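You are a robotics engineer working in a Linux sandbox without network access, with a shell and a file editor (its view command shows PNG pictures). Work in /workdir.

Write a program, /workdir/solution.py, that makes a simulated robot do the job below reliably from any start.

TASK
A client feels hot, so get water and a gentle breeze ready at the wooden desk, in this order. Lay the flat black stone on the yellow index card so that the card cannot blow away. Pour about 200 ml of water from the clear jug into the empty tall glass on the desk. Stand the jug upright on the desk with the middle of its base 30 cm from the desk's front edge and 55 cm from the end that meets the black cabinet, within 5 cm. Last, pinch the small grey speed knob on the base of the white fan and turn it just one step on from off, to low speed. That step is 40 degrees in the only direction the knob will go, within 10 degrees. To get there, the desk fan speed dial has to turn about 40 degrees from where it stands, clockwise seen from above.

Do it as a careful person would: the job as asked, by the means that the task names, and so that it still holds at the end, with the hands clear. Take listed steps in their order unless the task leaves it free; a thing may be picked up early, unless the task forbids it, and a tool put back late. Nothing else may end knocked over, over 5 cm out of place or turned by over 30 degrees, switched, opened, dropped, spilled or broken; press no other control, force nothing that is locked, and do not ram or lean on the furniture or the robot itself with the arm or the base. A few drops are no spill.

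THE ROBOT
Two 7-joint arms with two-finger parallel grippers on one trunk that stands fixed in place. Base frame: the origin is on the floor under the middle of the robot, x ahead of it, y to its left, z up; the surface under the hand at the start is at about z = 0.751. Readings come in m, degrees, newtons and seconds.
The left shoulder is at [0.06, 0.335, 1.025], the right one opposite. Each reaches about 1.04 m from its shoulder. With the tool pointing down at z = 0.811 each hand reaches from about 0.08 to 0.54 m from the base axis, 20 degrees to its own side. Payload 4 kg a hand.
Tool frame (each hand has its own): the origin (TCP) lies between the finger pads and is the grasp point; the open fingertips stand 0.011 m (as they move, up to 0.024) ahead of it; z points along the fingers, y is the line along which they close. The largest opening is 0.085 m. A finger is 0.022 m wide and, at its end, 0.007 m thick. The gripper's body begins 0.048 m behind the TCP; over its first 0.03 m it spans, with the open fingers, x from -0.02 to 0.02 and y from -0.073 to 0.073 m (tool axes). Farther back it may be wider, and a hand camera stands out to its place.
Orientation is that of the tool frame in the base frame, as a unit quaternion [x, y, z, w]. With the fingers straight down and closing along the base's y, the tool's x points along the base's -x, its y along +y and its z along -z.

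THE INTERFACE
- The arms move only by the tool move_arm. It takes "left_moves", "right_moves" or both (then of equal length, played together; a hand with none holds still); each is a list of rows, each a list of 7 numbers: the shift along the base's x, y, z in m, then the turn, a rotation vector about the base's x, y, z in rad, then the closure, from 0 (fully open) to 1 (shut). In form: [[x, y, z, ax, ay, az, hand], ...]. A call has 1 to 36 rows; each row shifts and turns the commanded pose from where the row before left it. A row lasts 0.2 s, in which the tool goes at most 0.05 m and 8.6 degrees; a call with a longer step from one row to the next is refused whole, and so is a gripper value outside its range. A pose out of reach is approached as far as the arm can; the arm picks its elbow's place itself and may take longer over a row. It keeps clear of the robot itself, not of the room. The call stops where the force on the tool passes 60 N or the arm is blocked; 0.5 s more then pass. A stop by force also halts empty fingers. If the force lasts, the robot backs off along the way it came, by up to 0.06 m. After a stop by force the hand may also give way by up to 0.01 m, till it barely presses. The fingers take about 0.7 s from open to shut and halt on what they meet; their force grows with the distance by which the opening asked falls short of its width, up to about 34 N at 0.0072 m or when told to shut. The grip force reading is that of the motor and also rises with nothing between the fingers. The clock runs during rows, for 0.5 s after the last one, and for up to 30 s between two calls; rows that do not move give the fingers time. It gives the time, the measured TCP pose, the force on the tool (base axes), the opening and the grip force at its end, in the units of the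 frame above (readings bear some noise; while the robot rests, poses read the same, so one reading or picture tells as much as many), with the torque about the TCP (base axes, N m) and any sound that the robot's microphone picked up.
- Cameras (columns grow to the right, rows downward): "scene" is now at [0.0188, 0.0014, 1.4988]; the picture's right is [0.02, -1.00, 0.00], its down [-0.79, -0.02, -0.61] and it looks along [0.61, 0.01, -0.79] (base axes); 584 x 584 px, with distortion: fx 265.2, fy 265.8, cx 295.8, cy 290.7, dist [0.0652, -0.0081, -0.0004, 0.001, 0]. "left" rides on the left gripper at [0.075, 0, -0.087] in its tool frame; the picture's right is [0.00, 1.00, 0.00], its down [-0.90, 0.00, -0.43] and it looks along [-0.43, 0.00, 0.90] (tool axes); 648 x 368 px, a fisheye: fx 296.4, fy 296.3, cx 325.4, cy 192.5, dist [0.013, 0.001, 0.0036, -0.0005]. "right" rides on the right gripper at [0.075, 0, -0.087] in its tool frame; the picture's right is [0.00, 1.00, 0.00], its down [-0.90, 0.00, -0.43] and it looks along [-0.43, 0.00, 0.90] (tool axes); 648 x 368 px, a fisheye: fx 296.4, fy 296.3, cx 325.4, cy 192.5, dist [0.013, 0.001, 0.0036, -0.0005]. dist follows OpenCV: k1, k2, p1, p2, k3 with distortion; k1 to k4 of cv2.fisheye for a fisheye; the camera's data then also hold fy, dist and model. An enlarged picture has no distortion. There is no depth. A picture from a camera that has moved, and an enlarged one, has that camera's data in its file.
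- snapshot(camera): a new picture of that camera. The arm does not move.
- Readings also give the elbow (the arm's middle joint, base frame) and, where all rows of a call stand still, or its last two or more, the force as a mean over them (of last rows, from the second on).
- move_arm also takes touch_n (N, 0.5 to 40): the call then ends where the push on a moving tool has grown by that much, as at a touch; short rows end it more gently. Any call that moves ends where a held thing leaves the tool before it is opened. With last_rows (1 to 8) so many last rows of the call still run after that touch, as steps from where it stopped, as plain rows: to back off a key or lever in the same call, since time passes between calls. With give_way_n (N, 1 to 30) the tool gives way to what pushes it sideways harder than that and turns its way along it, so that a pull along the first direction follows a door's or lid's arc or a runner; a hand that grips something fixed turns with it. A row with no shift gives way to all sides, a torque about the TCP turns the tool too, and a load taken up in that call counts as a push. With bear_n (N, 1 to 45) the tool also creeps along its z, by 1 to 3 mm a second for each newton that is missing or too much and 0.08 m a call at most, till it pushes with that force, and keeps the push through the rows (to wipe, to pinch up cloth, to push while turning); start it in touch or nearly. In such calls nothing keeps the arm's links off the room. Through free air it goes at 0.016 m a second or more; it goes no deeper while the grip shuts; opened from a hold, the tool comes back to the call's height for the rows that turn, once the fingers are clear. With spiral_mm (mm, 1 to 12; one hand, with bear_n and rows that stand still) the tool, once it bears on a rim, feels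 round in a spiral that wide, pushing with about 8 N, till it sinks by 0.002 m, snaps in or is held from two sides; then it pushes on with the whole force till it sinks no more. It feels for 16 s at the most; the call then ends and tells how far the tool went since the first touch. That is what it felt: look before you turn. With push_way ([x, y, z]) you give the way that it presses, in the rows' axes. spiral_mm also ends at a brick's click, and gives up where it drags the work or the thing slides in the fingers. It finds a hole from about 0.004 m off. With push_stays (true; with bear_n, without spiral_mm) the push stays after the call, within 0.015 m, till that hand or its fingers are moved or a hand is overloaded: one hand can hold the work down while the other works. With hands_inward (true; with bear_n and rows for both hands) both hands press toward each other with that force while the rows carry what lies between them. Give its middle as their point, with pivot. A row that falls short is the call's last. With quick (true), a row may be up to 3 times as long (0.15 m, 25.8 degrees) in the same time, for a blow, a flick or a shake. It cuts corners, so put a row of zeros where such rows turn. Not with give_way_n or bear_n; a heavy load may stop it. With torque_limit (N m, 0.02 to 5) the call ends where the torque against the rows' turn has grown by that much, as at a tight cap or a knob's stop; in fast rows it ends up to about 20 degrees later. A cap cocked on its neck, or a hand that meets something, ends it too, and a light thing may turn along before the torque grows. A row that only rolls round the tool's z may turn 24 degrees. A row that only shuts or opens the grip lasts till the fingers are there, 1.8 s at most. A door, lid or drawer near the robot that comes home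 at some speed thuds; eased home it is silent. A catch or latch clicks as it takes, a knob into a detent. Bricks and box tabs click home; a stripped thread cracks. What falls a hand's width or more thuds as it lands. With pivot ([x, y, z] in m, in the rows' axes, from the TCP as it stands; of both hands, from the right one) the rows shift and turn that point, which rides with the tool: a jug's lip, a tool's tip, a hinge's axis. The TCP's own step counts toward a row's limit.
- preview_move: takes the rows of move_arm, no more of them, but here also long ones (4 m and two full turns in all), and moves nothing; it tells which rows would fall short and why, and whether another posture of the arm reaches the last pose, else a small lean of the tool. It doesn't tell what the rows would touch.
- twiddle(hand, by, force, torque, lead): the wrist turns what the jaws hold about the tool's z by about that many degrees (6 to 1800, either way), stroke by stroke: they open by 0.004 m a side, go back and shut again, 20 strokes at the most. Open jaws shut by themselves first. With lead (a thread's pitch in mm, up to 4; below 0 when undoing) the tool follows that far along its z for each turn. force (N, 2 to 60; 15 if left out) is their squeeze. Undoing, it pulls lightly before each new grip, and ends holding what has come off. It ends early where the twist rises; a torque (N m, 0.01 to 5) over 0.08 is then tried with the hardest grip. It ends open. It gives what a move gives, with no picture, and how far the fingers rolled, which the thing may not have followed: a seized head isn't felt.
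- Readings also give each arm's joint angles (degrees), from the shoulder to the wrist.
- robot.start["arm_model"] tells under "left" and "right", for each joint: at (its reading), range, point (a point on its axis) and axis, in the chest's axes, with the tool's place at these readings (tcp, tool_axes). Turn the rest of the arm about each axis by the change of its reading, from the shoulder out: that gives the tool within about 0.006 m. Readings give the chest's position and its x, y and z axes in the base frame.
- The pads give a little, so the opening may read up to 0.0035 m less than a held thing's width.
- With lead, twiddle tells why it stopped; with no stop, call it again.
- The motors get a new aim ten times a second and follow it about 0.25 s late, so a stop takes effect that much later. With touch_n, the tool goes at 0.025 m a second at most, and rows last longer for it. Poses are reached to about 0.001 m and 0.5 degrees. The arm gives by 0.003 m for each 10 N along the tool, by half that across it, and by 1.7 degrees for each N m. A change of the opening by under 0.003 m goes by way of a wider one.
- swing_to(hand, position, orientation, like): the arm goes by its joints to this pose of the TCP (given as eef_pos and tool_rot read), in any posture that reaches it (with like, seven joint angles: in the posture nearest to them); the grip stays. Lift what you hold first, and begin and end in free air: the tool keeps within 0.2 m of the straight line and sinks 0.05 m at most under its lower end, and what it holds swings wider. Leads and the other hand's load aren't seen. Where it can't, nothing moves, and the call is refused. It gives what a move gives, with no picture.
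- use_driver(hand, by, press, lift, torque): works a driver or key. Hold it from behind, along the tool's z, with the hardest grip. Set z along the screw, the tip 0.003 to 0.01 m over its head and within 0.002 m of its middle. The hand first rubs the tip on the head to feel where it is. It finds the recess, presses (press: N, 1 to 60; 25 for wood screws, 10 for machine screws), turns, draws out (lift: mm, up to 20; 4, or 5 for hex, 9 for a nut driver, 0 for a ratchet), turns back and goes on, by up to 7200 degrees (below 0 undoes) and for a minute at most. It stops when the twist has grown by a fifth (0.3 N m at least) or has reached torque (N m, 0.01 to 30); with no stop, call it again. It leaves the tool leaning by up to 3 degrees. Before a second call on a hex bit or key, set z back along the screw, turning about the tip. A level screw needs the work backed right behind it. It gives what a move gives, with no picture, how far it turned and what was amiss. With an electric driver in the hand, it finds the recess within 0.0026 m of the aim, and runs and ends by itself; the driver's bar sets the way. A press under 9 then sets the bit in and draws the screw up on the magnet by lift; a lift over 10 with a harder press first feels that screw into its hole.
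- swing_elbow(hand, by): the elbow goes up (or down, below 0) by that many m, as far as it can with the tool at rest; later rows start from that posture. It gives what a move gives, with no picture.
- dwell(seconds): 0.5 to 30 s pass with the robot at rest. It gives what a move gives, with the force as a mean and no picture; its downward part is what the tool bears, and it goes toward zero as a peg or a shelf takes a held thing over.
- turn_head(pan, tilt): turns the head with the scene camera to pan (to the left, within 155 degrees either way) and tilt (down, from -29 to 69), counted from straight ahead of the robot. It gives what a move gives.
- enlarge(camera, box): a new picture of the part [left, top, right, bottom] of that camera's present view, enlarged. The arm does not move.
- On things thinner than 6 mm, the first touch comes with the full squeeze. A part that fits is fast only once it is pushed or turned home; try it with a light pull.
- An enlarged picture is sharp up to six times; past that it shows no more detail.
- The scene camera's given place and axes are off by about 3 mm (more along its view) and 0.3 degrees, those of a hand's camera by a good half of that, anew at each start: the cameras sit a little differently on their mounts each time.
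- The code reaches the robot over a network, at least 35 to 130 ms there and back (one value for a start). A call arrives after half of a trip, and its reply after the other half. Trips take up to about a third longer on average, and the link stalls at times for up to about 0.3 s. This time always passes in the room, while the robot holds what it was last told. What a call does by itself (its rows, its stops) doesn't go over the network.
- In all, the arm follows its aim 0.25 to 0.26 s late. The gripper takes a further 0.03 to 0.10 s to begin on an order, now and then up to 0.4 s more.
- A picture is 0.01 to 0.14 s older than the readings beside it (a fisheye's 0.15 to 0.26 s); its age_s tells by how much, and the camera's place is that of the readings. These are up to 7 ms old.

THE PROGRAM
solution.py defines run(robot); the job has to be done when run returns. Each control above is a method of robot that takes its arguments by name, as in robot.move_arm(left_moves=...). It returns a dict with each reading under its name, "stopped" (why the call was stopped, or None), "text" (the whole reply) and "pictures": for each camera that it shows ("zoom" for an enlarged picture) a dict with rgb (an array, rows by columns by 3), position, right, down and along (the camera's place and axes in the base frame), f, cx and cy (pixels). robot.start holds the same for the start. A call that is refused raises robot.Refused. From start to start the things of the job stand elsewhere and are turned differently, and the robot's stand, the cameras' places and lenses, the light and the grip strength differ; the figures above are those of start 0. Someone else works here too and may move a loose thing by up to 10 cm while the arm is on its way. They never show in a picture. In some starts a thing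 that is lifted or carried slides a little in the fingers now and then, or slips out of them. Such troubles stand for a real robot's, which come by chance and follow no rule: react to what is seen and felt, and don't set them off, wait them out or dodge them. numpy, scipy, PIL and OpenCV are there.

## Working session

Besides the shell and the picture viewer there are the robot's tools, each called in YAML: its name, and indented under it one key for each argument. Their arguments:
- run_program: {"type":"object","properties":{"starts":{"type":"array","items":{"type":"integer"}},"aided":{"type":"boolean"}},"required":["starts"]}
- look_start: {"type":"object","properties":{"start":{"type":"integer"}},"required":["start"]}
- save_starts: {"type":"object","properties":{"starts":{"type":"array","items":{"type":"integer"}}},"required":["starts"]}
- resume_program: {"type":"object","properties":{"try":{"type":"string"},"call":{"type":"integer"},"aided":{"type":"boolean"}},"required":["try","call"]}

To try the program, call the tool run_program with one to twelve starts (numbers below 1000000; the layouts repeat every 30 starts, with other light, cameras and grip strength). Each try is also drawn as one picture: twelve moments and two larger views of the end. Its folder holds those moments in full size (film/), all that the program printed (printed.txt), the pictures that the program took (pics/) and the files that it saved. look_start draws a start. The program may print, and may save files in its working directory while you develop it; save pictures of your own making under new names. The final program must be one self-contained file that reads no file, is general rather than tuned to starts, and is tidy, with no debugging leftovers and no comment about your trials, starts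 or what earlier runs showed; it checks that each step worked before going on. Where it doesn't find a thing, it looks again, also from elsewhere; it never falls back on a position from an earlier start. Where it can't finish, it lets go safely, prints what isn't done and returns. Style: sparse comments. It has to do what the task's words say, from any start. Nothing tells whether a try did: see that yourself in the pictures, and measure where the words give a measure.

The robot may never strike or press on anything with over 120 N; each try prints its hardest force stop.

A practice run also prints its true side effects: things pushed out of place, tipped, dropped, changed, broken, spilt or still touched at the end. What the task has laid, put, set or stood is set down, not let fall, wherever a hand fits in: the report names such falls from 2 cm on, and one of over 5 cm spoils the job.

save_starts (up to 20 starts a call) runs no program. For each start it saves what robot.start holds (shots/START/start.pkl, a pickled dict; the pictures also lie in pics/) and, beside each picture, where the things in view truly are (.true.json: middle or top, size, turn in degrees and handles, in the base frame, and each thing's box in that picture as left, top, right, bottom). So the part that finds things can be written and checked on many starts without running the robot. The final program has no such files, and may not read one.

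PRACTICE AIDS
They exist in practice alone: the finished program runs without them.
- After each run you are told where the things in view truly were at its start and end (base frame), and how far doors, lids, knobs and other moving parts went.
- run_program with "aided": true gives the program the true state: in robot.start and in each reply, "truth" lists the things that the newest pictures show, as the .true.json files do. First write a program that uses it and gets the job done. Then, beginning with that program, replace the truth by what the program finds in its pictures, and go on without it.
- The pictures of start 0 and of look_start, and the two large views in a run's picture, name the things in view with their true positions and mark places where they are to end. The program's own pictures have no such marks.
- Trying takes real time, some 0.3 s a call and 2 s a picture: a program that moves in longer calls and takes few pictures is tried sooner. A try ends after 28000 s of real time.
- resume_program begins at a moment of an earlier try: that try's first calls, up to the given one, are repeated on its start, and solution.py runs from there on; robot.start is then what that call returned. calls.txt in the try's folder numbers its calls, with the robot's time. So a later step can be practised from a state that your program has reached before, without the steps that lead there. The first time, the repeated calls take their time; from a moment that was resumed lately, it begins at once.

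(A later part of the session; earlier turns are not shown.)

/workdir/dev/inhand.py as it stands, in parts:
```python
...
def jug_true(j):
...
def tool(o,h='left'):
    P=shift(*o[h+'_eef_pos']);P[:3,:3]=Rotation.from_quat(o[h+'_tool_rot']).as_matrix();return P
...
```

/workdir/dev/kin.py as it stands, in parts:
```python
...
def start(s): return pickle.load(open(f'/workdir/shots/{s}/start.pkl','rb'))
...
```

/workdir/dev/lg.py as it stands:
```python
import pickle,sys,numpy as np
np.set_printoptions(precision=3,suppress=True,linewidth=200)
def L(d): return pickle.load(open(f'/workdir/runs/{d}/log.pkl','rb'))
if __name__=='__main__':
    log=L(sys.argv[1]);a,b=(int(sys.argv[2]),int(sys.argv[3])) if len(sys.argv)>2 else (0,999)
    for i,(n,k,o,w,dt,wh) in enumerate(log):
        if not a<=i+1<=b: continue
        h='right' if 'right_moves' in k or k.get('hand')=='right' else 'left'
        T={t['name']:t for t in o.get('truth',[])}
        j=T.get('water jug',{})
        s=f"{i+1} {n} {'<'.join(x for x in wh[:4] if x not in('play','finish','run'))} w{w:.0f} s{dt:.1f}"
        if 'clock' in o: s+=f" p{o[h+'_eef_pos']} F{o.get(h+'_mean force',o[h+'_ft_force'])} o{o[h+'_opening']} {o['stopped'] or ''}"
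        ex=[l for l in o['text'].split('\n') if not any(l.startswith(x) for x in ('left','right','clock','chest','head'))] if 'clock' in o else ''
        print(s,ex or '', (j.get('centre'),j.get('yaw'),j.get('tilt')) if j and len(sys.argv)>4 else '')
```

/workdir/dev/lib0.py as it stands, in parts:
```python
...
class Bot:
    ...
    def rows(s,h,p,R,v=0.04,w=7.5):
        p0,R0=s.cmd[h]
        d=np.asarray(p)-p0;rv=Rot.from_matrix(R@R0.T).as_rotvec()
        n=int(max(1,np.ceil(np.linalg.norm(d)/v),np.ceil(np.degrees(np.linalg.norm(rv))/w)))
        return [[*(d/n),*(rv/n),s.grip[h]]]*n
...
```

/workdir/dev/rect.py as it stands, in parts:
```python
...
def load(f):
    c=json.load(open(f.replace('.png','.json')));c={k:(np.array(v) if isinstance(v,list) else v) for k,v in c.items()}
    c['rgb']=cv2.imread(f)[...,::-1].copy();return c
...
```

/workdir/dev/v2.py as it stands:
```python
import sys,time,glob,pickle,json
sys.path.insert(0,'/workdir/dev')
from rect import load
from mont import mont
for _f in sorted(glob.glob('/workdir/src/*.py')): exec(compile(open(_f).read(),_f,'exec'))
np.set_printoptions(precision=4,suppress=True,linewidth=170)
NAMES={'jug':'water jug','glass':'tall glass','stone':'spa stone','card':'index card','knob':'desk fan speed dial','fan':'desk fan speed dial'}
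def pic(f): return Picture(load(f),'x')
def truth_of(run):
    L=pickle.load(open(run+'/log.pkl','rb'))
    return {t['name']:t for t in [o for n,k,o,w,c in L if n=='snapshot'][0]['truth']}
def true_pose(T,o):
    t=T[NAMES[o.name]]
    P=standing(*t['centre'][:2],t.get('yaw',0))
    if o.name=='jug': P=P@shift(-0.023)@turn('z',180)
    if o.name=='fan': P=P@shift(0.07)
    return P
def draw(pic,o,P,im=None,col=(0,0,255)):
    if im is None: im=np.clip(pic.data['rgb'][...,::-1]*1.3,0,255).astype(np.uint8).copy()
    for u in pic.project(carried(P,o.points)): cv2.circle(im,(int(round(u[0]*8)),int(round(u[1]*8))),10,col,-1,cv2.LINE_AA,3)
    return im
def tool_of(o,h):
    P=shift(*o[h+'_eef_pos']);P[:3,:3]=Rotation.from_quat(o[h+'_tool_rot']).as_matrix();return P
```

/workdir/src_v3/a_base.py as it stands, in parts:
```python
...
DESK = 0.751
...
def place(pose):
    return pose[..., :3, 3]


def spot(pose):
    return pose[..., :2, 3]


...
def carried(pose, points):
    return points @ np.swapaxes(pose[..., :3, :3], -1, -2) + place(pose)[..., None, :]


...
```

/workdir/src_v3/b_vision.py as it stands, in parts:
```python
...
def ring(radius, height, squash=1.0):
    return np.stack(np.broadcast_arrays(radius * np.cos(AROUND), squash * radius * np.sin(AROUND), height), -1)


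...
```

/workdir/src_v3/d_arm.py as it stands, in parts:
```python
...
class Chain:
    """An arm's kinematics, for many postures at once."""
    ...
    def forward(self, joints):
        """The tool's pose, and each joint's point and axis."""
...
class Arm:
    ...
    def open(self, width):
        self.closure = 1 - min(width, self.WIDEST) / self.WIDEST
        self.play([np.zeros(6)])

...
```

```bash
cd /workdir/dev; python inhand.py 012_start38 012_start31 012_start48 012_start73 | grep -v -E "dose|tilt_by|give_way|fill|-10[0-9]\. " | cut -c1-200 | awk '!/let_go/ || (c++%3==0)'; grep -h -E "move the jug|held|set the jug" ../runs/012_start38/printed.txt | head -12;  grep -h -E "move the jug|held|set the jug" ../runs/012_start31/printed.txt | head -6
```

```text
012_start38
  60 pinch      o8.7 tool-rot [0. 0. 0.] tcp in jug [ 10. -43. 190.] lean fwd/side [0. 0.] foot -0 F0.6 T [ 0.25 -0.12  0.23] g29.7
  61 take       o8.0 tool-rot [-1.  1. -0.] tcp in jug [ 10. -44. 190.] lean fwd/side [-1. -3.] foot -0 F-10.2 T [ 0.16 -0.03  0.05] g30.4
  62 take       o5.4 tool-rot [ 6.  9. -8.] tcp in jug [ -4. -48. 226.] lean fwd/side [-10.   3.] foot -2 F1.7 T [0.11 0.34 0.21] g28.9
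  63 take       o5.3 tool-rot [ -0.   9. -10.] tcp in jug [ -4. -47. 227.] lean fwd/side [-9.  1.] foot -1 F-8.2 T [-0.25 -0.14  0.02] g28.9
  64 pinch      o5.3 tool-rot [ -2.   8. -11.] tcp in jug [ -4. -49. 226.] lean fwd/side [-9. -0.] foot -1 F-10.9 T [-0.17 -0.23 -0.01] g29.1
  67 carry      o5.3 tool-rot [ -1.   7. -11.] tcp in jug [ -5. -48. 227.] lean fwd/side [-7. -0.] foot -1 F-9.8 T [-0.09 -0.26 -0.01] g29.5
  68 pinch      o5.3 tool-rot [ -1.   7. -11.] tcp in jug [ -5. -48. 227.] lean fwd/side [-7. -0.] foot -1 F-9.8 T [-0.08 -0.17  0.06] g28.9
  71 set_down   o5.3 tool-rot [ -2.   6. -12.] tcp in jug [ -5. -51. 226.] lean fwd/side [-7. -2.] foot -1 F-10.2 T [-0.19 -0.15  0.03] g29.2
  72 set_down   o5.3 tool-rot [ -2.   5. -12.] tcp in jug [ -6. -51. 226.] lean fwd/side [-6. -2.] foot -1 F-1.8 T [-0.14 -0.03  0.06] g28.6
  73 set_down   o5.2 tool-rot [ 3.  6. -9.] tcp in jug [ -6. -49. 226.] lean fwd/side [-7. -1.] foot -1 F0.5 T [-0.05  0.15  0.19] g28.3
  74 let_go     o5.2 tool-rot [ 3.  6. -9.] tcp in jug [ -6. -49. 226.] lean fwd/side [-7. -1.] foot -1 F-0.7 T [-0.08  0.18  0.13] g28.2
  77 let_go     o5.2 tool-rot [ 4.  7. -9.] tcp in jug [ -4. -48. 226.] lean fwd/side [-7. -1.] foot -1 F0.8 T [-0.04 -0.17  0.07] g28.2
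  80 let_go     o5.2 tool-rot [ 4.  6. -9.] tcp in jug [ -5. -47. 227.] lean fwd/side [-6. -1.] foot -1 F0.4 T [-0.02 -0.14  0.04] g28.2
 100 pinch      o9.7 tool-rot [0. 0. 0.] tcp in jug [ -9. -43. 190.] lean fwd/side [ 0. -0.] foot -0 F0.0 T [ 0.1  -0.11  0.15] g29.1
 101 take       o8.2 tool-rot [-1.  1. -0.] tcp in jug [ -9. -42. 191.] lean fwd/side [-1. -2.] foot 0 F-12.9 T [-0.15 -0.07 -0.14] g29.9
 102 take       o8.2 tool-rot [-1.  2. -1.] tcp in jug [-10. -43. 191.] lean fwd/side [-1. -3.] foot -1 F-13.1 T [-0.31 -0.1  -0.2 ] g30.1
 103 take       o7.4 tool-rot [-4.  6.  2.] tcp in jug [ -8. -44. 193.] lean fwd/side [-6.  1.] foot 39 F-16.2 T [-0.68 -0.04 -0.4 ] g30.2
 104 pinch      o7.4 tool-rot [-3.  5.  3.] tcp in jug [ -9. -42. 195.] lean fwd/side [-5.  3.] foot 39 F-14.0 T [-0.6  -0.09 -0.36] g29.8
 107 carry      o6.8 tool-rot [-4.  6.  2.] tcp in jug [ -9. -43. 194.] lean fwd/side [-2.  1.] foot 45 F-15.1 T [-0.61  0.01 -0.3 ] g30.3
 108 pinch      o6.8 tool-rot [-4.  6.  2.] tcp in jug [ -9. -43. 194.] lean fwd/side [-2.  1.] foot 45 F-15.1 T [-0.62  0.01 -0.25] g29.4
 111 set_down   o6.8 tool-rot [-4.  7.  2.] tcp in jug [ -8. -44. 194.] lean fwd/side [-2. -1.] foot 44 F-16.1 T [-0.6   0.05 -0.23] g30.0
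 112 set_down   o6.8 tool-rot [-6.  8.  1.] tcp in jug [ -9. -47. 193.] lean fwd/side [-2. -2.] foot -1 F-10.2 T [-0.46 -0.11 -0.22] g30.2
 113 set_down   o6.7 tool-rot [-4.  9.  5.] tcp in jug [ -8. -46. 193.] lean fwd/side [-2. -3.] foot -1 F-8.5 T [ 0.35 -0.33  0.22] g30.1
 116 let_go     o6.7 tool-rot [-3.  9.  6.] tcp in jug [ -8. -43. 194.] lean fwd/side [-3. -2.] foot 0 F2.7 T [ 0.45 -0.36  0.23] g29.5
012_start31
  59 pinch      o11.9 tool-rot [0. 0. 0.] tcp in jug [-28. -34. 199.] lean fwd/side [-1. -1.] foot -1 F1.9 T [ 0.12 -0.19  0.34] g36.2
  60 take       o11.8 tool-rot [ 0.  0. -0.] tcp in jug [-28. -34. 199.] lean fwd/side [-1. -1.] foot -1 F-0.7 T [ 0.14 -0.11  0.43] g36.7
  61 take       o8.4 tool-rot [ 3. 16. 12.] tcp in jug [-32. -30. 201.] lean fwd/side [-20.  -3.] foot -3 F-2.2 T [0.22 0.37 0.43] g36.0
  62 take       o6.2 tool-rot [-2. 18.  2.] tcp in jug [-31. -32. 201.] lean fwd/side [-15.  -9.] foot 0 F-15.8 T [-0.46 -0.6  -0.45] g36.6
  63 pinch      o6.2 tool-rot [-2. 18.  2.] tcp in jug [-31. -32. 201.] lean fwd/side [-15.  -9.] foot 0 F-15.2 T [-0.55 -0.56 -0.52] g36.7
  66 carry      o7.0 tool-rot [-2. 18.  0.] tcp in jug [-31. -34. 201.] lean fwd/side [-16. -10.] foot 7 F-15.5 T [-0.55 -0.58 -0.5 ] g36.4
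  67 pinch      o7.0 tool-rot [-2. 18.  0.] tcp in jug [-32. -33. 200.] lean fwd/side [-16. -10.] foot 8 F-15.3 T [-0.56 -0.58 -0.49] g36.6
  70 set_down   o7.0 tool-rot [-2. 18.  1.] tcp in jug [-31. -33. 200.] lean fwd/side [-16.  -9.] foot 8 F-15.3 T [-0.6  -0.59 -0.48] g36.5
  71 set_down   o7.0 tool-rot [-3. 18.  0.] tcp in jug [-32. -34. 201.] lean fwd/side [-16. -10.] foot -3 F-11.0 T [-0.53 -0.5  -0.43] g36.5
  72 set_down   o6.6 tool-rot [-2. 17.  2.] tcp in jug [-32. -33. 201.] lean fwd/side [-13. -12.] foot -2 F-7.9 T [ 0.28 -0.69  0.15] g37.0
  73 let_go     o6.6 tool-rot [-2. 17.  2.] tcp in jug [-32. -33. 201.] lean fwd/side [-13. -12.] foot -2 F-8.3 T [ 0.23 -0.67  0.14] g37.0
  76 let_go     o6.6 tool-rot [-2. 18.  2.] tcp in jug [-32. -34. 201.] lean fwd/side [-14. -13.] foot -3 F3.0 T [ 0.23 -0.39  0.2 ] g37.0
012_start48
  59 pinch      o10.4 tool-rot [0. 0. 0.] tcp in jug [  8.  45. 199.] lean fwd/side [-1.  0.] foot 0 F4.4 T [-0.08 -0.27 -0.28] g25.2
  60 take       o8.1 tool-rot [1. 1. 0.] tcp in jug [  8.  45. 201.] lean fwd/side [-2.  2.] foot -0 F-10.6 T [-0.17 -0.16 -0.02] g25.8
  61 take       o7.7 tool-rot [ 8. 10.  2.] tcp in jug [ 10.  48. 203.] lean fwd/side [-13.   6.] foot 3 F-14.0 T [ 0.37 -0.47  0.36] g26.1
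  62 take       o9.7 tool-rot [10. 10.  5.] tcp in jug [ 10.  50. 203.] lean fwd/side [-12.   4.] foot 25 F-16.7 T [ 0.4  -0.11  0.36] g25.6
  63 pinch      o9.7 tool-rot [ 8. 10.  4.] tcp in jug [ 10.  46. 205.] lean fwd/side [-12.   2.] foot 25 F-15.1 T [ 0.42 -0.31  0.37] g25.5
  66 carry      o10.3 tool-rot [11. 13.  5.] tcp in jug [ 11.  48. 206.] lean fwd/side [-6.  3.] foot 27 F-15.2 T [ 0.45 -0.09  0.34] g25.9
  67 pinch      o10.3 tool-rot [11. 14.  4.] tcp in jug [ 13.  45. 207.] lean fwd/side [-7.  2.] foot 27 F-15.9 T [ 0.49 -0.09  0.36] g25.7
  70 carry      o9.4 tool-rot [16. 16.  3.] tcp in jug [ 12.  48. 212.] lean fwd/side [-4.  2.] foot 30 F-15.1 T [ 0.58 -0.04  0.34] g26.2
  71 pinch      o9.7 tool-rot [16. 16.  3.] tcp in jug [ 13.  48. 212.] lean fwd/side [-4.  2.] foot 30 F-15.3 T [0.59 0.01 0.36] g26.3
  74 carry      o10.0 tool-rot [19. 17.  4.] tcp in jug [ 13.  50. 212.] lean fwd/side [-3.  3.] foot 34 F-15.4 T [0.6  0.01 0.32] g25.6
  75 pinch      o10.2 tool-rot [19. 17.  4.] tcp in jug [ 13.  50. 212.] lean fwd/side [-2.  3.] foot 33 F-14.6 T [ 0.56 -0.02  0.32] g25.1
  78 set_down   o11.2 tool-rot [22. 18.  5.] tcp in jug [ 14.  52. 211.] lean fwd/side [-2.  3.] foot 34 F-15.5 T [0.63 0.06 0.32] g25.8
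  79 set_down   o10.9 tool-rot [22. 17.  5.] tcp in jug [ 12.  53. 212.] lean fwd/side [-1.  4.] foot -1 F-13.5 T [0.67 0.03 0.32] g26.3
  80 set_down   o8.7 tool-rot [18. 18.  2.] tcp in jug [ 13.  51. 213.] lean fwd/side [-2.  3.] foot -1 F-10.9 T [ 0.45 -0.14  0.27] g25.5
  81 let_go     o8.7 tool-rot [17. 18.  1.] tcp in jug [ 13.  48. 214.] lean fwd/side [-2.  2.] foot -0 F-11.0 T [ 0.43 -0.16  0.26] g26.1
  84 let_go     o8.0 tool-rot [15. 17.  1.] tcp in jug [ 12.  50. 214.] lean fwd/side [-1.  1.] foot -0 F-2.9 T [ 0.4  -0.23  0.25] g25.8
  87 let_go     o7.8 tool-rot [15. 16.  1.] tcp in jug [ 12.  50. 214.] lean fwd/side [-0.  1.] foot -1 F-2.6 T [ 0.38 -0.16  0.15] g25.6
  90 let_go     o7.8 tool-rot [14. 17.  0.] tcp in jug [ 12.  50. 214.] lean fwd/side [0. 0.] foot -0 F3.2 T [ 0.4  -0.22  0.06] g25.7
  93 let_go     o7.8 tool-rot [14. 16.  0.] tcp in jug [ 12.  50. 214.] lean fwd/side [0. 0.] foot -0 F-0.2 T [ 0.38 -0.13  0.17] g25.7
012_start73
  81 pinch      o11.1 tool-rot [0. 0. 0.] tcp in jug [ 12.  44. 197.] lean fwd/side [-1.  1.] foot -1 F3.4 T [ 0.01 -0.32 -0.29] g20.9
  82 take       o10.4 tool-rot [-1.  1. -1.] tcp in jug [ 12.  40. 199.] lean fwd/side [-1.  0.] foot 0 F-9.0 T [-0.08 -0.2  -0.06] g20.6
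  83 take       o9.5 tool-rot [1. 1. 0.] tcp in jug [ 11.  42. 198.] lean fwd/side [-2.  2.] foot -0 F-9.8 T [-0.12 -0.24  0.14] g20.4
  84 take       o11.0 tool-rot [12.  9.  3.] tcp in jug [ 14.  45. 203.] lean fwd/side [-10.   4.] foot 21 F-15.5 T [ 0.35 -0.18  0.35] g21.2
  85 pinch      o11.0 tool-rot [11.  9.  2.] tcp in jug [ 15.  44. 203.] lean fwd/side [-11.   3.] foot 24 F-15.8 T [ 0.39 -0.2   0.39] g21.1
  88 carry      o11.0 tool-rot [12.  9.  4.] tcp in jug [ 15.  46. 203.] lean fwd/side [-11.   4.] foot 27 F-14.1 T [ 0.25 -0.38  0.32] g20.6
  89 carry      o11.2 tool-rot [13.  8.  4.] tcp in jug [ 14.  47. 203.] lean fwd/side [-10.   5.] foot 24 F-15.5 T [ 0.38 -0.24  0.35] g20.9
  90 pinch      o11.2 tool-rot [12.  8.  4.] tcp in jug [ 14.  47. 203.] lean fwd/side [-10.   5.] foot 24 F-14.0 T [ 0.34 -0.19  0.34] g20.5
  93 carry      o12.8 tool-rot [15. 10.  8.] tcp in jug [ 15.  49. 203.] lean fwd/side [-3.  4.] foot 36 F-15.4 T [0.52 0.09 0.39] g20.6
  94 pinch      o12.8 tool-rot [15. 10.  8.] tcp in jug [ 16.  48. 203.] lean fwd/side [-3.  4.] foot 37 F-14.2 T [0.48 0.08 0.38] g20.6
  97 carry      o13.2 tool-rot [15. 11.  8.] tcp in jug [ 15.  47. 204.] lean fwd/side [-1. -0.] foot 43 F-14.2 T [0.54 0.01 0.43] g20.6
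  98 pinch      o13.2 tool-rot [15. 11.  8.] tcp in jug [ 15.  47. 204.] lean fwd/side [-1. -0.] foot 42 F-16.1 T [0.59 0.09 0.44] g20.8
 101 set_down   o13.6 tool-rot [16. 11.  9.] tcp in jug [ 15.  48. 203.] lean fwd/side [-0.  0.] foot 44 F-16.0 T [0.63 0.12 0.45] g21.0
 102 set_down   o13.6 tool-rot [16. 11.  9.] tcp in jug [ 15.  49. 203.] lean fwd/side [-0.  0.] foot -0 F-11.9 T [0.58 0.1  0.45] g20.4
 103 set_down   o11.4 tool-rot [14. 11.  4.] tcp in jug [ 15.  47. 205.] lean fwd/side [-0.  0.] foot -0 F-10.4 T [ 0.33 -0.06  0.26] g21.0
 105 let_go     o10.8 tool-rot [13. 11.  4.] tcp in jug [ 15.  47. 205.] lean fwd/side [-0.  0.] foot -0 F-2.6 T [ 0.33 -0.12  0.23] g20.7
 108 let_go     o10.8 tool-rot [13. 11.  4.] tcp in jug [ 15.  48. 205.] lean fwd/side [0. 0.] foot -0 F0.0 T [ 0.4  -0.13  0.24] g20.8
[53] move the jug 0.98 price 0.8 [ 0.    0.    0.    0.43  0.    0.    0.   -0.  ] rise=0.00 height=0.04 drag [-0.096  0.08 ] target [0.65  0.102] -120
[66]   held jug not seen scene
[66] set the jug down 0.45 price 0.39 [ 0.    0.    0.    0.23  0.    0.06  0.   -0.  ] rise=0.00 height=0.04 target [0.71  0.102] -60
[70]   held jug not seen scene
[93] move the jug 0.73 price 0.5 [ 0.    0.    0.    0.43  0.    0.21  0.   -0.  ] rise=0.00 height=0.04 drag [0. 0.] target [0.71  0.102] -60
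[106]   held scene 0.49 tilt 0 -> 4 foot [  9. -10.  -2.]
[106] set the jug down 0.55 price 0.39 [ 0.    0.    0.    0.32  0.    0.23  0.   -0.  ] rise=0.00 height=0.04 target [0.71  0.102] -60
[110]   held scene 0.54 tilt 0 -> 1 foot [ 2. -4.  1.]
[149]   held scene 0.97 tilt 57 -> 55 foot [-8.  5. -4.]
[153]   held scene 0.97 tilt 57 -> 57 foot [-1.  3. -1.]
[156]   held scene 0.97 tilt 60 -> 59 foot [-0.  1. -1.]
[159]   held scene 0.97 tilt 62 -> 61 foot [-0.  1. -1.]
[52] move the jug 1.19 price 1.01 [ 0.    0.    0.    0.41  0.    0.07  0.   -0.  ] rise=0.00 height=0.04 drag [-0.172  0.063] target [0.64  0.042] -60
[65]   held jug not seen scene
[65] set the jug down 0.47 price 0.36 [ 0.    0.    0.    0.34  0.    0.    0.   -0.  ] rise=0.00 height=0.04 target [0.64  0.042] -60
[69]   held jug not seen scene
[115]   held scene 0.94 tilt 57 -> 54 foot [-11.   7.  -9.]
[119]   held scene 0.92 tilt 56 -> 56 foot [-1.  1. -1.]
```

```bash
cd /workdir/dev; cat > rims.py <<'E'
from inhand import *
import os
for d in sorted(os.listdir('../runs')):
    if d[:3] not in sys.argv[1:]: continue
    try: log=L(d)
    except Exception: continue
    H0=None;rows=[]
    def flush():
        if H0 is None or len(rows)<2: return
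        G=inv(H0);site=np.degrees(np.arctan2(G[1,3],G[0,3]));z=G[:3,2]
        if np.hypot(*G[:2,3])>0.07: return
        rad=np.array([np.cos(np.radians(site)),np.sin(np.radians(site)),0]);tan=np.cross([0,0,1],rad)
        side=np.sign(z@tan);to='spout ' if side*site<0 else 'handle'
        s=f"{d} {i0:3d} x{x0:.2f} site{site:5.0f} to {to} p{np.degrees(np.arcsin(-z[2])):.0f} z{G[2,3]*1000:.0f} g{g0:.0f} o{o0*1000:.0f} drag{dr:.2f} "
        for (H,foot,F,o) in (rows[0],rows[len(rows)//2],rows[-1]) if False else [r for r in rows if r[1]>0.005][:1]+rows[-1:]:
            G1=inv(H);rv=Rotation.from_matrix(G1[:3,:3]@G[:3,:3].T).as_rotvec(degrees=True)
            s+=f"| sag{-rv@tan*-1:4.0f} swing{rv@rad*side:4.0f} yaw{rv[2]*side:4.0f} z{G1[2,3]*1000:.0f} foot{foot*1000:3.0f} F{-F:3.0f}"
        print(s)
    for i,r in enumerate(log):
        k,o=r[1],r[2]
        m=k.get('left_moves')
        if m is None or len(r)<6: continue
        if m[-1][6]!=1 or o['left_opening']>0.04 or 'set_down' in r[5] or 'clear' in r[5]:
            flush();H0=None;rows=[];continue
        j={t['name']:t for t in o['truth']}.get('water jug')
        if j is None or 'dose' in r[5]: continue
        J,c=jug_true(j);T=tool(o);H=inv(T)@J
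        if H0 is None:
            if 'pinch' not in r[5] or 'take' not in r[5]: continue
            H0=H;i0=i+1;x0=T[0,3];g0=o['left_gripper_force'];o0=o['left_opening'];dr=0;continue
        if 'take' in r[5]: dr=max(dr,norm(np.array(m)[:,:2].sum(0)))
        rows.append((H,carried(J,ring(0.058,0))[:,2].min()-DESK,o['left_ft_force'][2],o['left_opening']))
E
python rims.py 007 008 009 010 011 012 | sort -k7,7 -k8,8 | cut -c1-210; python -c "import mujoco" 
```

```text
010_start41  49 x0.91 site   55 to handle p45 z197 g41 o9 drag0.19 | sag   4 swing  -2 yaw   1 z198 foot 44 F 15| sag   5 swing  -3 yaw   1 z199 foot 42 F 15
012_start34 101 x0.88 site   78 to handle p45 z198 g29 o11 drag0.23 | sag   3 swing  -5 yaw   3 z199 foot 19 F 15| sag   8 swing  -4 yaw   2 z198 foot 41 F 14
012_start41  59 x0.93 site   80 to handle p45 z199 g41 o10 drag0.19 | sag   1 swing  -5 yaw   2 z200 foot 20 F 15| sag   6 swing  -7 yaw   4 z202 foot 37 F 16
012_start47 110 x0.85 site  126 to handle p45 z200 g31 o10 drag0.16 | sag   0 swing  -4 yaw   1 z202 foot 21 F 16| sag   7 swing  -4 yaw   5 z201 foot 41 F 15
012_start64 102 x0.88 site   83 to handle p45 z198 g42 o11 drag0.19 | sag   1 swing  -3 yaw   1 z199 foot 22 F 15| sag   2 swing  -3 yaw   1 z198 foot 40 F 15
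011_start64  62 x0.90 site  102 to handle p46 z197 g42 o12 drag0.19 | sag   5 swing -29 yaw   3 z199 foot 33 F 14| sag   3 swing -28 yaw   2 z200 foot 37 F 15
012_start66  86 x0.91 site  -81 to handle p46 z199 g43 o10 drag0.21 | sag   1 swing  -2 yaw   1 z199 foot 17 F 15| sag   2 swing  -3 yaw   1 z200 foot 46 F 15
011_start66  95 x0.90 site  -80 to handle p47 z197 g43 o10 drag0.20 | sag   5 swing -12 yaw   1 z198 foot 24 F 15| sag   5 swing -12 yaw   1 z199 foot 24 F 14
011_start47 169 x0.53 site  -52 to handle p58 z184 g31 o8 drag0.00 | sag   1 swing  -1 yaw  -0 z184 foot 45 F 13| sag   1 swing   0 yaw   0 z184 foot 46 F 12
010_start33  62 x0.65 site  -54 to handle p60 z191 g39 o7 drag0.00 | sag   2 swing  -1 yaw  -1 z192 foot 43 F 15| sag   3 swing  -0 yaw  -2 z191 foot 44 F 15
010_start35  49 x0.77 site   79 to handle p60 z191 g30 o8 drag0.10 | sag   6 swing  -2 yaw  -1 z192 foot 39 F 16| sag   7 swing  -2 yaw  -1 z194 foot 40 F 15
010_start37  49 x0.67 site  130 to handle p60 z191 g45 o9 drag0.00 | sag   1 swing   0 yaw  -1 z191 foot 41 F 15| sag   1 swing  -1 yaw  -1 z192 foot 43 F 15
011_start31 166 x0.54 site   80 to handle p60 z186 g37 o10 drag0.00 | sag   0 swing   0 yaw  -1 z186 foot 43 F 12| sag   1 swing  -1 yaw  -0 z187 foot 42 F 14
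011_start45  50 x0.67 site  -78 to handle p60 z187 g36 o10 drag0.00 | sag   1 swing  -0 yaw  -1 z187 foot 39 F 15| sag   1 swing  -0 yaw  -0 z186 foot 43 F 16
011_start47  68 x0.85 site  126 to handle p60 z186 g30 o10 drag0.16 | sag   4 swing -21 yaw  -1 z189 foot 30 F 14| sag   5 swing -19 yaw  -1 z190 foot 33 F 15
011_start64  82 x0.62 site  -54 to handle p60 z185 g43 o8 drag0.00 | sag   1 swing   0 yaw  -0 z184 foot 44 F 16| sag   0 swing  -0 yaw  -0 z185 foot 42 F 15
011_start79  49 x0.78 site  -52 to handle p60 z185 g38 o8 drag0.12 | sag   0 swing   0 yaw   0 z185 foot 44 F 15| sag   1 swing   0 yaw  -0 z185 foot 44 F 15
011_start31 148 x0.55 site   80 to handle p61 z185 g36 o10 drag0.00 | sag   7 swing   2 yaw  11 z222 foot -1 F  4
011_start47  88 x0.62 site -129 to handle p61 z185 g31 o10 drag0.00 | sag   1 swing  -1 yaw   2 z186 foot 42 F 15| sag   2 swing  -2 yaw   2 z187 foot 42 F 16
011_start47 189 x0.53 site  104 to handle p62 z183 g31 o10 drag0.00 | sag   1 swing  -2 yaw   2 z185 foot 43 F 13| sag   1 swing  -2 yaw   2 z184 foot 45 F 14
012_start62  85 x0.77 site  101 to spout  p45 z200 g31 o11 drag0.09 | sag   4 swing  -7 yaw   7 z202 foot 14 F 15| sag   8 swing  -7 yaw   5 z203 foot 40 F 16
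012_start76 110 x0.86 site   81 to spout  p45 z199 g38 o11 drag0.16 | sag   2 swing  -7 yaw   7 z202 foot 14 F 16| sag  12 swing -14 yaw  10 z215 foot 40 F 15
011_start31  60 x0.93 site -109 to spout  p46 z199 g37 o12 drag0.22 | sag   8 swing -19 yaw   1 z209 foot 10 F 15| sag   9 swing -18 yaw   1 z209 foot 14 F 16
011_start44  49 x0.85 site  -80 to spout  p46 z196 g33 o12 drag0.19 | sag   5 swing  -7 yaw   9 z209 foot 14 F 14| sag   7 swing  -6 yaw   8 z208 foot 17 F 14
011_start73  69 x0.70 site   76 to spout  p46 z199 g21 o10 drag0.00 | sag  12 swing  -6 yaw   4 z203 foot 17 F 14| sag  13 swing  -5 yaw   3 z204 foot 18 F 16
012_start31  59 x0.92 site -129 to spout  p46 z199 g36 o12 drag0.18 | sag   3 swing -18 yaw   2 z201 foot  7 F 16| sag   3 swing -18 yaw   2 z200 foot  8 F 15
012_start48  59 x0.85 site   80 to spout  p46 z199 g25 o10 drag0.13 | sag  11 swing  -9 yaw   3 z203 foot 25 F 17| sag  17 swing -16 yaw  10 z212 foot 33 F 15
012_start73  81 x0.70 site   75 to spout  p46 z197 g21 o11 drag0.00 | sag  11 swing  -8 yaw   6 z203 foot 21 F 16| sag  17 swing  -9 yaw   5 z204 foot 42 F 16
010_start30  50 x0.80 site  125 to spout  p60 z192 g32 o9 drag0.11 | sag   5 swing   0 yaw  -3 z203 foot 29 F 14| sag   9 swing  -2 yaw  -2 z209 foot 24 F 15
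011_start72  51 x0.58 site  -77 to spout  p60 z186 g33 o11 drag0.00 | sag   3 swing  -6 yaw   4 z187 foot 39 F 16| sag   4 swing  -6 yaw   5 z187 foot 39 F 14
011_start73  91 x0.59 site -100 to spout  p60 z186 g21 o11 drag0.00 | sag   9 swing  -8 yaw   4 z192 foot 24 F 15| sag  11 swing  -9 yaw   4 z193 foot 25 F 15
011_start76  88 x0.87 site   75 to spout  p60 z187 g40 o10 drag0.21 | sag   8 swing -24 yaw   3 z190 foot 31 F 15| sag   7 swing -22 yaw   2 z195 foot 28 F 14
011_start76 109 x0.60 site  -98 to spout  p60 z186 g38 o10 drag0.00 | sag   3 swing  -6 yaw   5 z189 foot 38 F 15| sag   3 swing  -6 yaw   4 z195 foot 32 F 16
012_start38  60 x0.78 site  -77 to spout  p60 z190 g30 o9 drag0.12 | sag   7 swing  -7 yaw  -9 z227 foot -1 F 10
012_start38 100 x0.69 site -102 to spout  p60 z190 g29 o10 drag0.00 | sag   3 swing  -6 yaw   4 z193 foot 39 F 16| sag   2 swing  -6 yaw   4 z194 foot 45 F 15
012_start72  61 x0.58 site  -77 to spout  p60 z190 g33 o8 drag0.00 | sag   1 swing  -2 yaw   0 z189 foot 45 F 16| sag   8 swing -14 yaw   4 z195 foot 38 F 16
011_start48 115 x0.85 site   58 to spout  p61 z189 g25 o10 drag0.21 | sag   8 swing  -7 yaw  -3 z191 foot 30 F 15| sag   8 swing  -7 yaw  -4 z192 foot 29 F 16
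011_start62  49 x0.76 site -127 to spout  p61 z185 g31 o12 drag0.19 | sag  -0 swing -14 yaw   4 z185 foot 36 F 15| sag   0 swing -14 yaw   3 z185 foot 41 F 14
011_start62  69 x0.59 site -101 to spout  p61 z184 g31 o11 drag0.00 | sag   0 swing  -4 yaw   7 z189 foot 38 F 14| sag   1 swing  -5 yaw   6 z188 foot 40 F 15
```

```bash
cd /workdir/dev; python - <<'E'
from inhand import *
import os
log=L('012_start31')
print(log[59][2]['text']); print(np.array(log[59][1]['left_moves']).round(4)); print(log[62][2]['text'])
st=pickle.load(open('/workdir/shots/0/start.pkl','rb'))
ch=Chain(st,'left')
for d in sorted(os.listdir('../runs')):
    if not d.startswith('012'): continue
    log=L(d)
    for i,r in enumerate(log):
        if 'left_moves' in r[1] and r[5][2]=='take' and 'move_jug' in r[5] and log[i-1][5][2]=='pinch':
            q=np.radians([r[2]['left_joint angles']]);T,P,A=ch.forward(q)
            sh,el,wr=P[:,1],P[:,3],P[:,5]
            m=19.4*(el+wr-2*sh)+10.4*(place(T)-sh);t0=abs(np.cross(A[:,1],m)[0,2]);arm=abs(np.cross(A[:,1],place(T)-sh)[0,2])
            F=-r[2]['left_ft_force'][2]
            print(d,i+1,np.degrees(q[0]).round(),f't0 {t0:.1f} arm {arm:.2f} F {F} total {t0+arm*F:.1f}',r[2]['stopped'] is not None,r[2]['left_ft_force'])
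E
```

```text
clock: 139.6
left_eef_pos: [0.9162, 0.06, 0.9505]
left_tool_rot: [0.834, -0.397, 0.351, 0.157]
left_ft_force: [3.9, 1.5, -0.7]
left_ft_torque: [0.35, -0.24, -0.2]
left_opening: 0.0118
left_gripper_force: 36.7
left_joint angles: [7.9, 78.8, -36.0, 1.5, 5.4, 65.9, 46.0]
left_elbow: [0.4719, 0.283, 1.1102]
left hand out of reach, approached as far as the arm can: row 2 (row 2: joint 4 at its end (1 is at the shoulder); short by 0.009 m and 0.0 degrees)
right_eef_pos: [0.3, -0.4899, 1.2098]
right_tool_rot: [1.0, 0.001, 0.0, 0.002]
right_ft_force: [-0.1, 0.2, -0.2]
right_ft_torque: [0.01, 0.01, 0.0]
right_opening: 0.0853
right_gripper_force: 0.0
right_joint angles: [-7.1, -3.4, 24.5, 79.5, 1.6, 103.5, 32.0]
right_elbow: [0.0395, -0.3331, 1.4429]
left joints allow a turn about the tool's z of: [130.0, -220.0]
chest position: [-0.0001, -0.0, 1.0249]
chest axes: [[1.0, 0.0, -0.0001], [0.0, 1.0, 0.0], [0.0001, 0.0, 1.0]]
head pan, tilt: [0.1, 52.1]
[[0.     0.     0.0031 0.     0.     0.     1.    ]
 [0.     0.     0.0074 0.     0.     0.     1.    ]
 [0.     0.     0.0089 0.     0.     0.     1.    ]
 [0.     0.     0.0074 0.     0.     0.     1.    ]
 [0.     0.     0.0031 0.     0.     0.     1.    ]]
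clock: 147.6
left_eef_pos: [0.7398, 0.1186, 0.9574]
left_tool_rot: [0.831, -0.408, 0.357, 0.126]
left_ft_force: [0.3, -0.5, -15.2]
left_mean force: [0.35, -0.47, -15.1]
left_ft_torque: [-0.05, 0.94, 0.03]
left_opening: 0.0062
left_gripper_force: 36.7
left_joint angles: [-16.2, 46.3, -40.7, 82.7, 2.8, 22.0, 45.1]
left_elbow: [0.348, 0.4214, 1.319]
right_eef_pos: [0.3003, -0.4896, 1.2095]
right_tool_rot: [1.0, 0.001, 0.0, 0.002]
right_ft_force: [-0.3, 0.4, 0.5]
right_mean force: [0.29, 0.06, 0.17]
right_ft_torque: [0.0, -0.01, -0.02]
right_opening: 0.0853
right_gripper_force: 0.1
right_joint angles: [-7.1, -3.4, 24.5, 79.5, 1.6, 103.5, 32.0]
right_elbow: [0.0395, -0.3331, 1.4429]
left joints allow a turn about the tool's z of: [180.0, -270.0]
chest position: [0.0002, 0.0001, 1.0249]
chest axes: [[1.0, 0.0, -0.0004], [0.0, 1.0, -0.0001], [0.0004, 0.0001, 1.0]]
head pan, tilt: [0.1, 52.1]
012_start31 60 [  8.  79. -36.   2.   5.  66.  46.] t0 31.2 arm 0.89 F 0.7 total 31.8 False [3.9, 1.5, -0.7]
012_start34 75 [ 26.  66.   4.  28.  17.  48. -28.] t0 30.3 arm 0.89 F 4.5 total 34.3 True [0.6, 0.7, -4.5]
012_start34 102 [ 11.  60. -18.  45.   9.  34.  10.] t0 28.8 arm 0.86 F 8.2 total 35.9 False [1.4, 1.9, -8.2]
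012_start38 61 [  8.  66. -38.  27.  13.  72.  46.] t0 28.5 arm 0.75 F 10.2 total 36.1 False [1.8, 0.5, -10.2]
012_start38 101 [ -7.  52. -44.  66.  14.  52.  44.] t0 23.2 arm 0.59 F 12.9 total 30.8 False [0.2, 0.6, -12.9]
012_start41 60 [ 15.  68. -15.  24.  12.  46.   5.] t0 30.7 arm 0.91 F 5.2 total 35.4 False [3.4, 1.4, -5.2]
012_start47 87 [ 12.  67. -24.  22.  15.  66.  18.] t0 29.6 arm 0.83 F 3.9 total 32.8 True [-0.3, 1.4, -3.9]
012_start47 111 [  3.  56. -27.  55.   7.  32.  22.] t0 27.1 arm 0.80 F 9.1 total 34.4 False [-0.3, 1.8, -9.1]
012_start48 60 [ 31.  54.  15.  53.  22.  41. -52.] t0 27.3 arm 0.79 F 10.6 total 35.7 False [-0.4, -1.3, -10.6]
012_start62 60 [27. 58. -9. 40.  6. 55.  5.] t0 28.2 arm 0.81 F 4.8 total 32.1 True [-0.8, -0.6, -4.8]
012_start62 86 [ 48.  54.  25.  55.  19.  46. -60.] t0 26.4 arm 0.72 F 11.9 total 35.0 False [-1.3, 1.4, -11.9]
012_start64 75 [ 32.  66.  31.  30. -15.  46. -17.] t0 30.0 arm 0.88 F 4.4 total 33.9 True [-0.1, 0.3, -4.4]
012_start64 103 [ 11.  60. -18.  43.  10.  36.   9.] t0 28.9 arm 0.86 F 7.1 total 35.0 False [1.4, 1.9, -7.1]
012_start66 87 [  20.   69.  -21.   24. -126.  -60.  125.] t0 30.3 arm 0.87 F 5.3 total 34.9 False [-1.6, -3.1, -5.3]
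012_start72 62 [ 32.  32.  -7.  91.  14.  28. -16.] t0 20.3 arm 0.64 F 13.7 total 29.1 False [0.9, 0.8, -13.7]
012_start73 82 [ 52.  46.  33.  78.  25.  45. -84.] t0 21.8 arm 0.54 F 9.0 total 26.6 False [-0.6, -1.2, -9.0]
012_start76 61 [ 20.  69. -18.  16.  15.  68.   6.] t0 30.0 arm 0.85 F 0.7 total 30.6 True [-1.6, 1.2, -0.7]
012_start76 85 [ 17.  68. -12.  17.  16.  68. -14.] t0 30.0 arm 0.85 F 3.8 total 33.2 True [1.4, -0.7, -3.8]
012_start76 111 [ 32.  54.  25.  56. -10.  31. -15.] t0 27.3 arm 0.81 F 10.5 total 35.8 False [-1.4, -2.5, -10.5]
```

```bash
cd /workdir/dev; cat > com.py <<'E'
from inhand import *
import os
D=[]
for d in sorted(os.listdir('../runs')):
    if d[:3] not in ('010','011','012'): continue
    log=L(d);poured=False
    for i,r in enumerate(log):
        k,o=r[1],r[2]
        if 'dose' in r[5]: poured=True
        m=k.get('left_moves')
        if m is None or m[-1][6]!=1 or o['left_opening']>0.04: continue
        j={t['name']:t for t in o['truth']}.get('water jug')
        if j is None or j['tilt']>30 or 'set_down' in r[5]: continue
        J,c=jug_true(j);T=tool(o)
        if carried(J,ring(0.058,0))[:,2].min()-DESK<0.008 or norm(place(T)-place(J))>0.3: continue
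        still='left_mean force' in o
        W=13.25 if poured else 15.2
        t=np.array(o['left_ft_torque']);off=np.array([t[1],-t[0]])/W
        D.append((d,i+1,poured,still,J,T,off,norm(place(inv(J)@T)[:2])<0.07))
for p in (False,True):
  for rim in (True,False):
    S=[x for x in D if x[2]==p and x[3] and x[7]==rim]
    if len(S)<3: continue
    A=np.concatenate([x[4][:2,:3] for x in S]);b=np.concatenate([x[6]+spot(x[5])-spot(x[4]) for x in S])
    c=np.linalg.lstsq(A,b,rcond=None)[0];r=(A@c-b).reshape(-1,2)
    print('poured',p,'rim',rim,len(S),c*1000,'res',r.std(0)*1000,np.sort(norm(r,axis=1))[-3:]*1000,'mean',r.mean(0)*1000)
E
python com.py
```

```text
poured False rim True 52 [-6.62   -0.0086 70.3705] res [3.1541 1.777 ] [ 5.6827  7.1509 17.25  ] mean [-0.0063 -0.0379]
poured False rim False 24 [-5.1124 -0.0572 72.1549] res [1.1851 1.145 ] [2.4778 2.5427 3.024 ] mean [0.2195 0.3406]
poured True rim True 3 [-9.3662 -0.7174 99.8664] res [0.9513 0.4299] [0.4251 1.0198 1.4336] mean [ 0.0436 -0.0175]
poured True rim False 56 [-8.104  -0.5243 85.9711] res [3.195  2.6649] [8.5241 8.5991 9.4939] mean [-0.169   0.5161]
```

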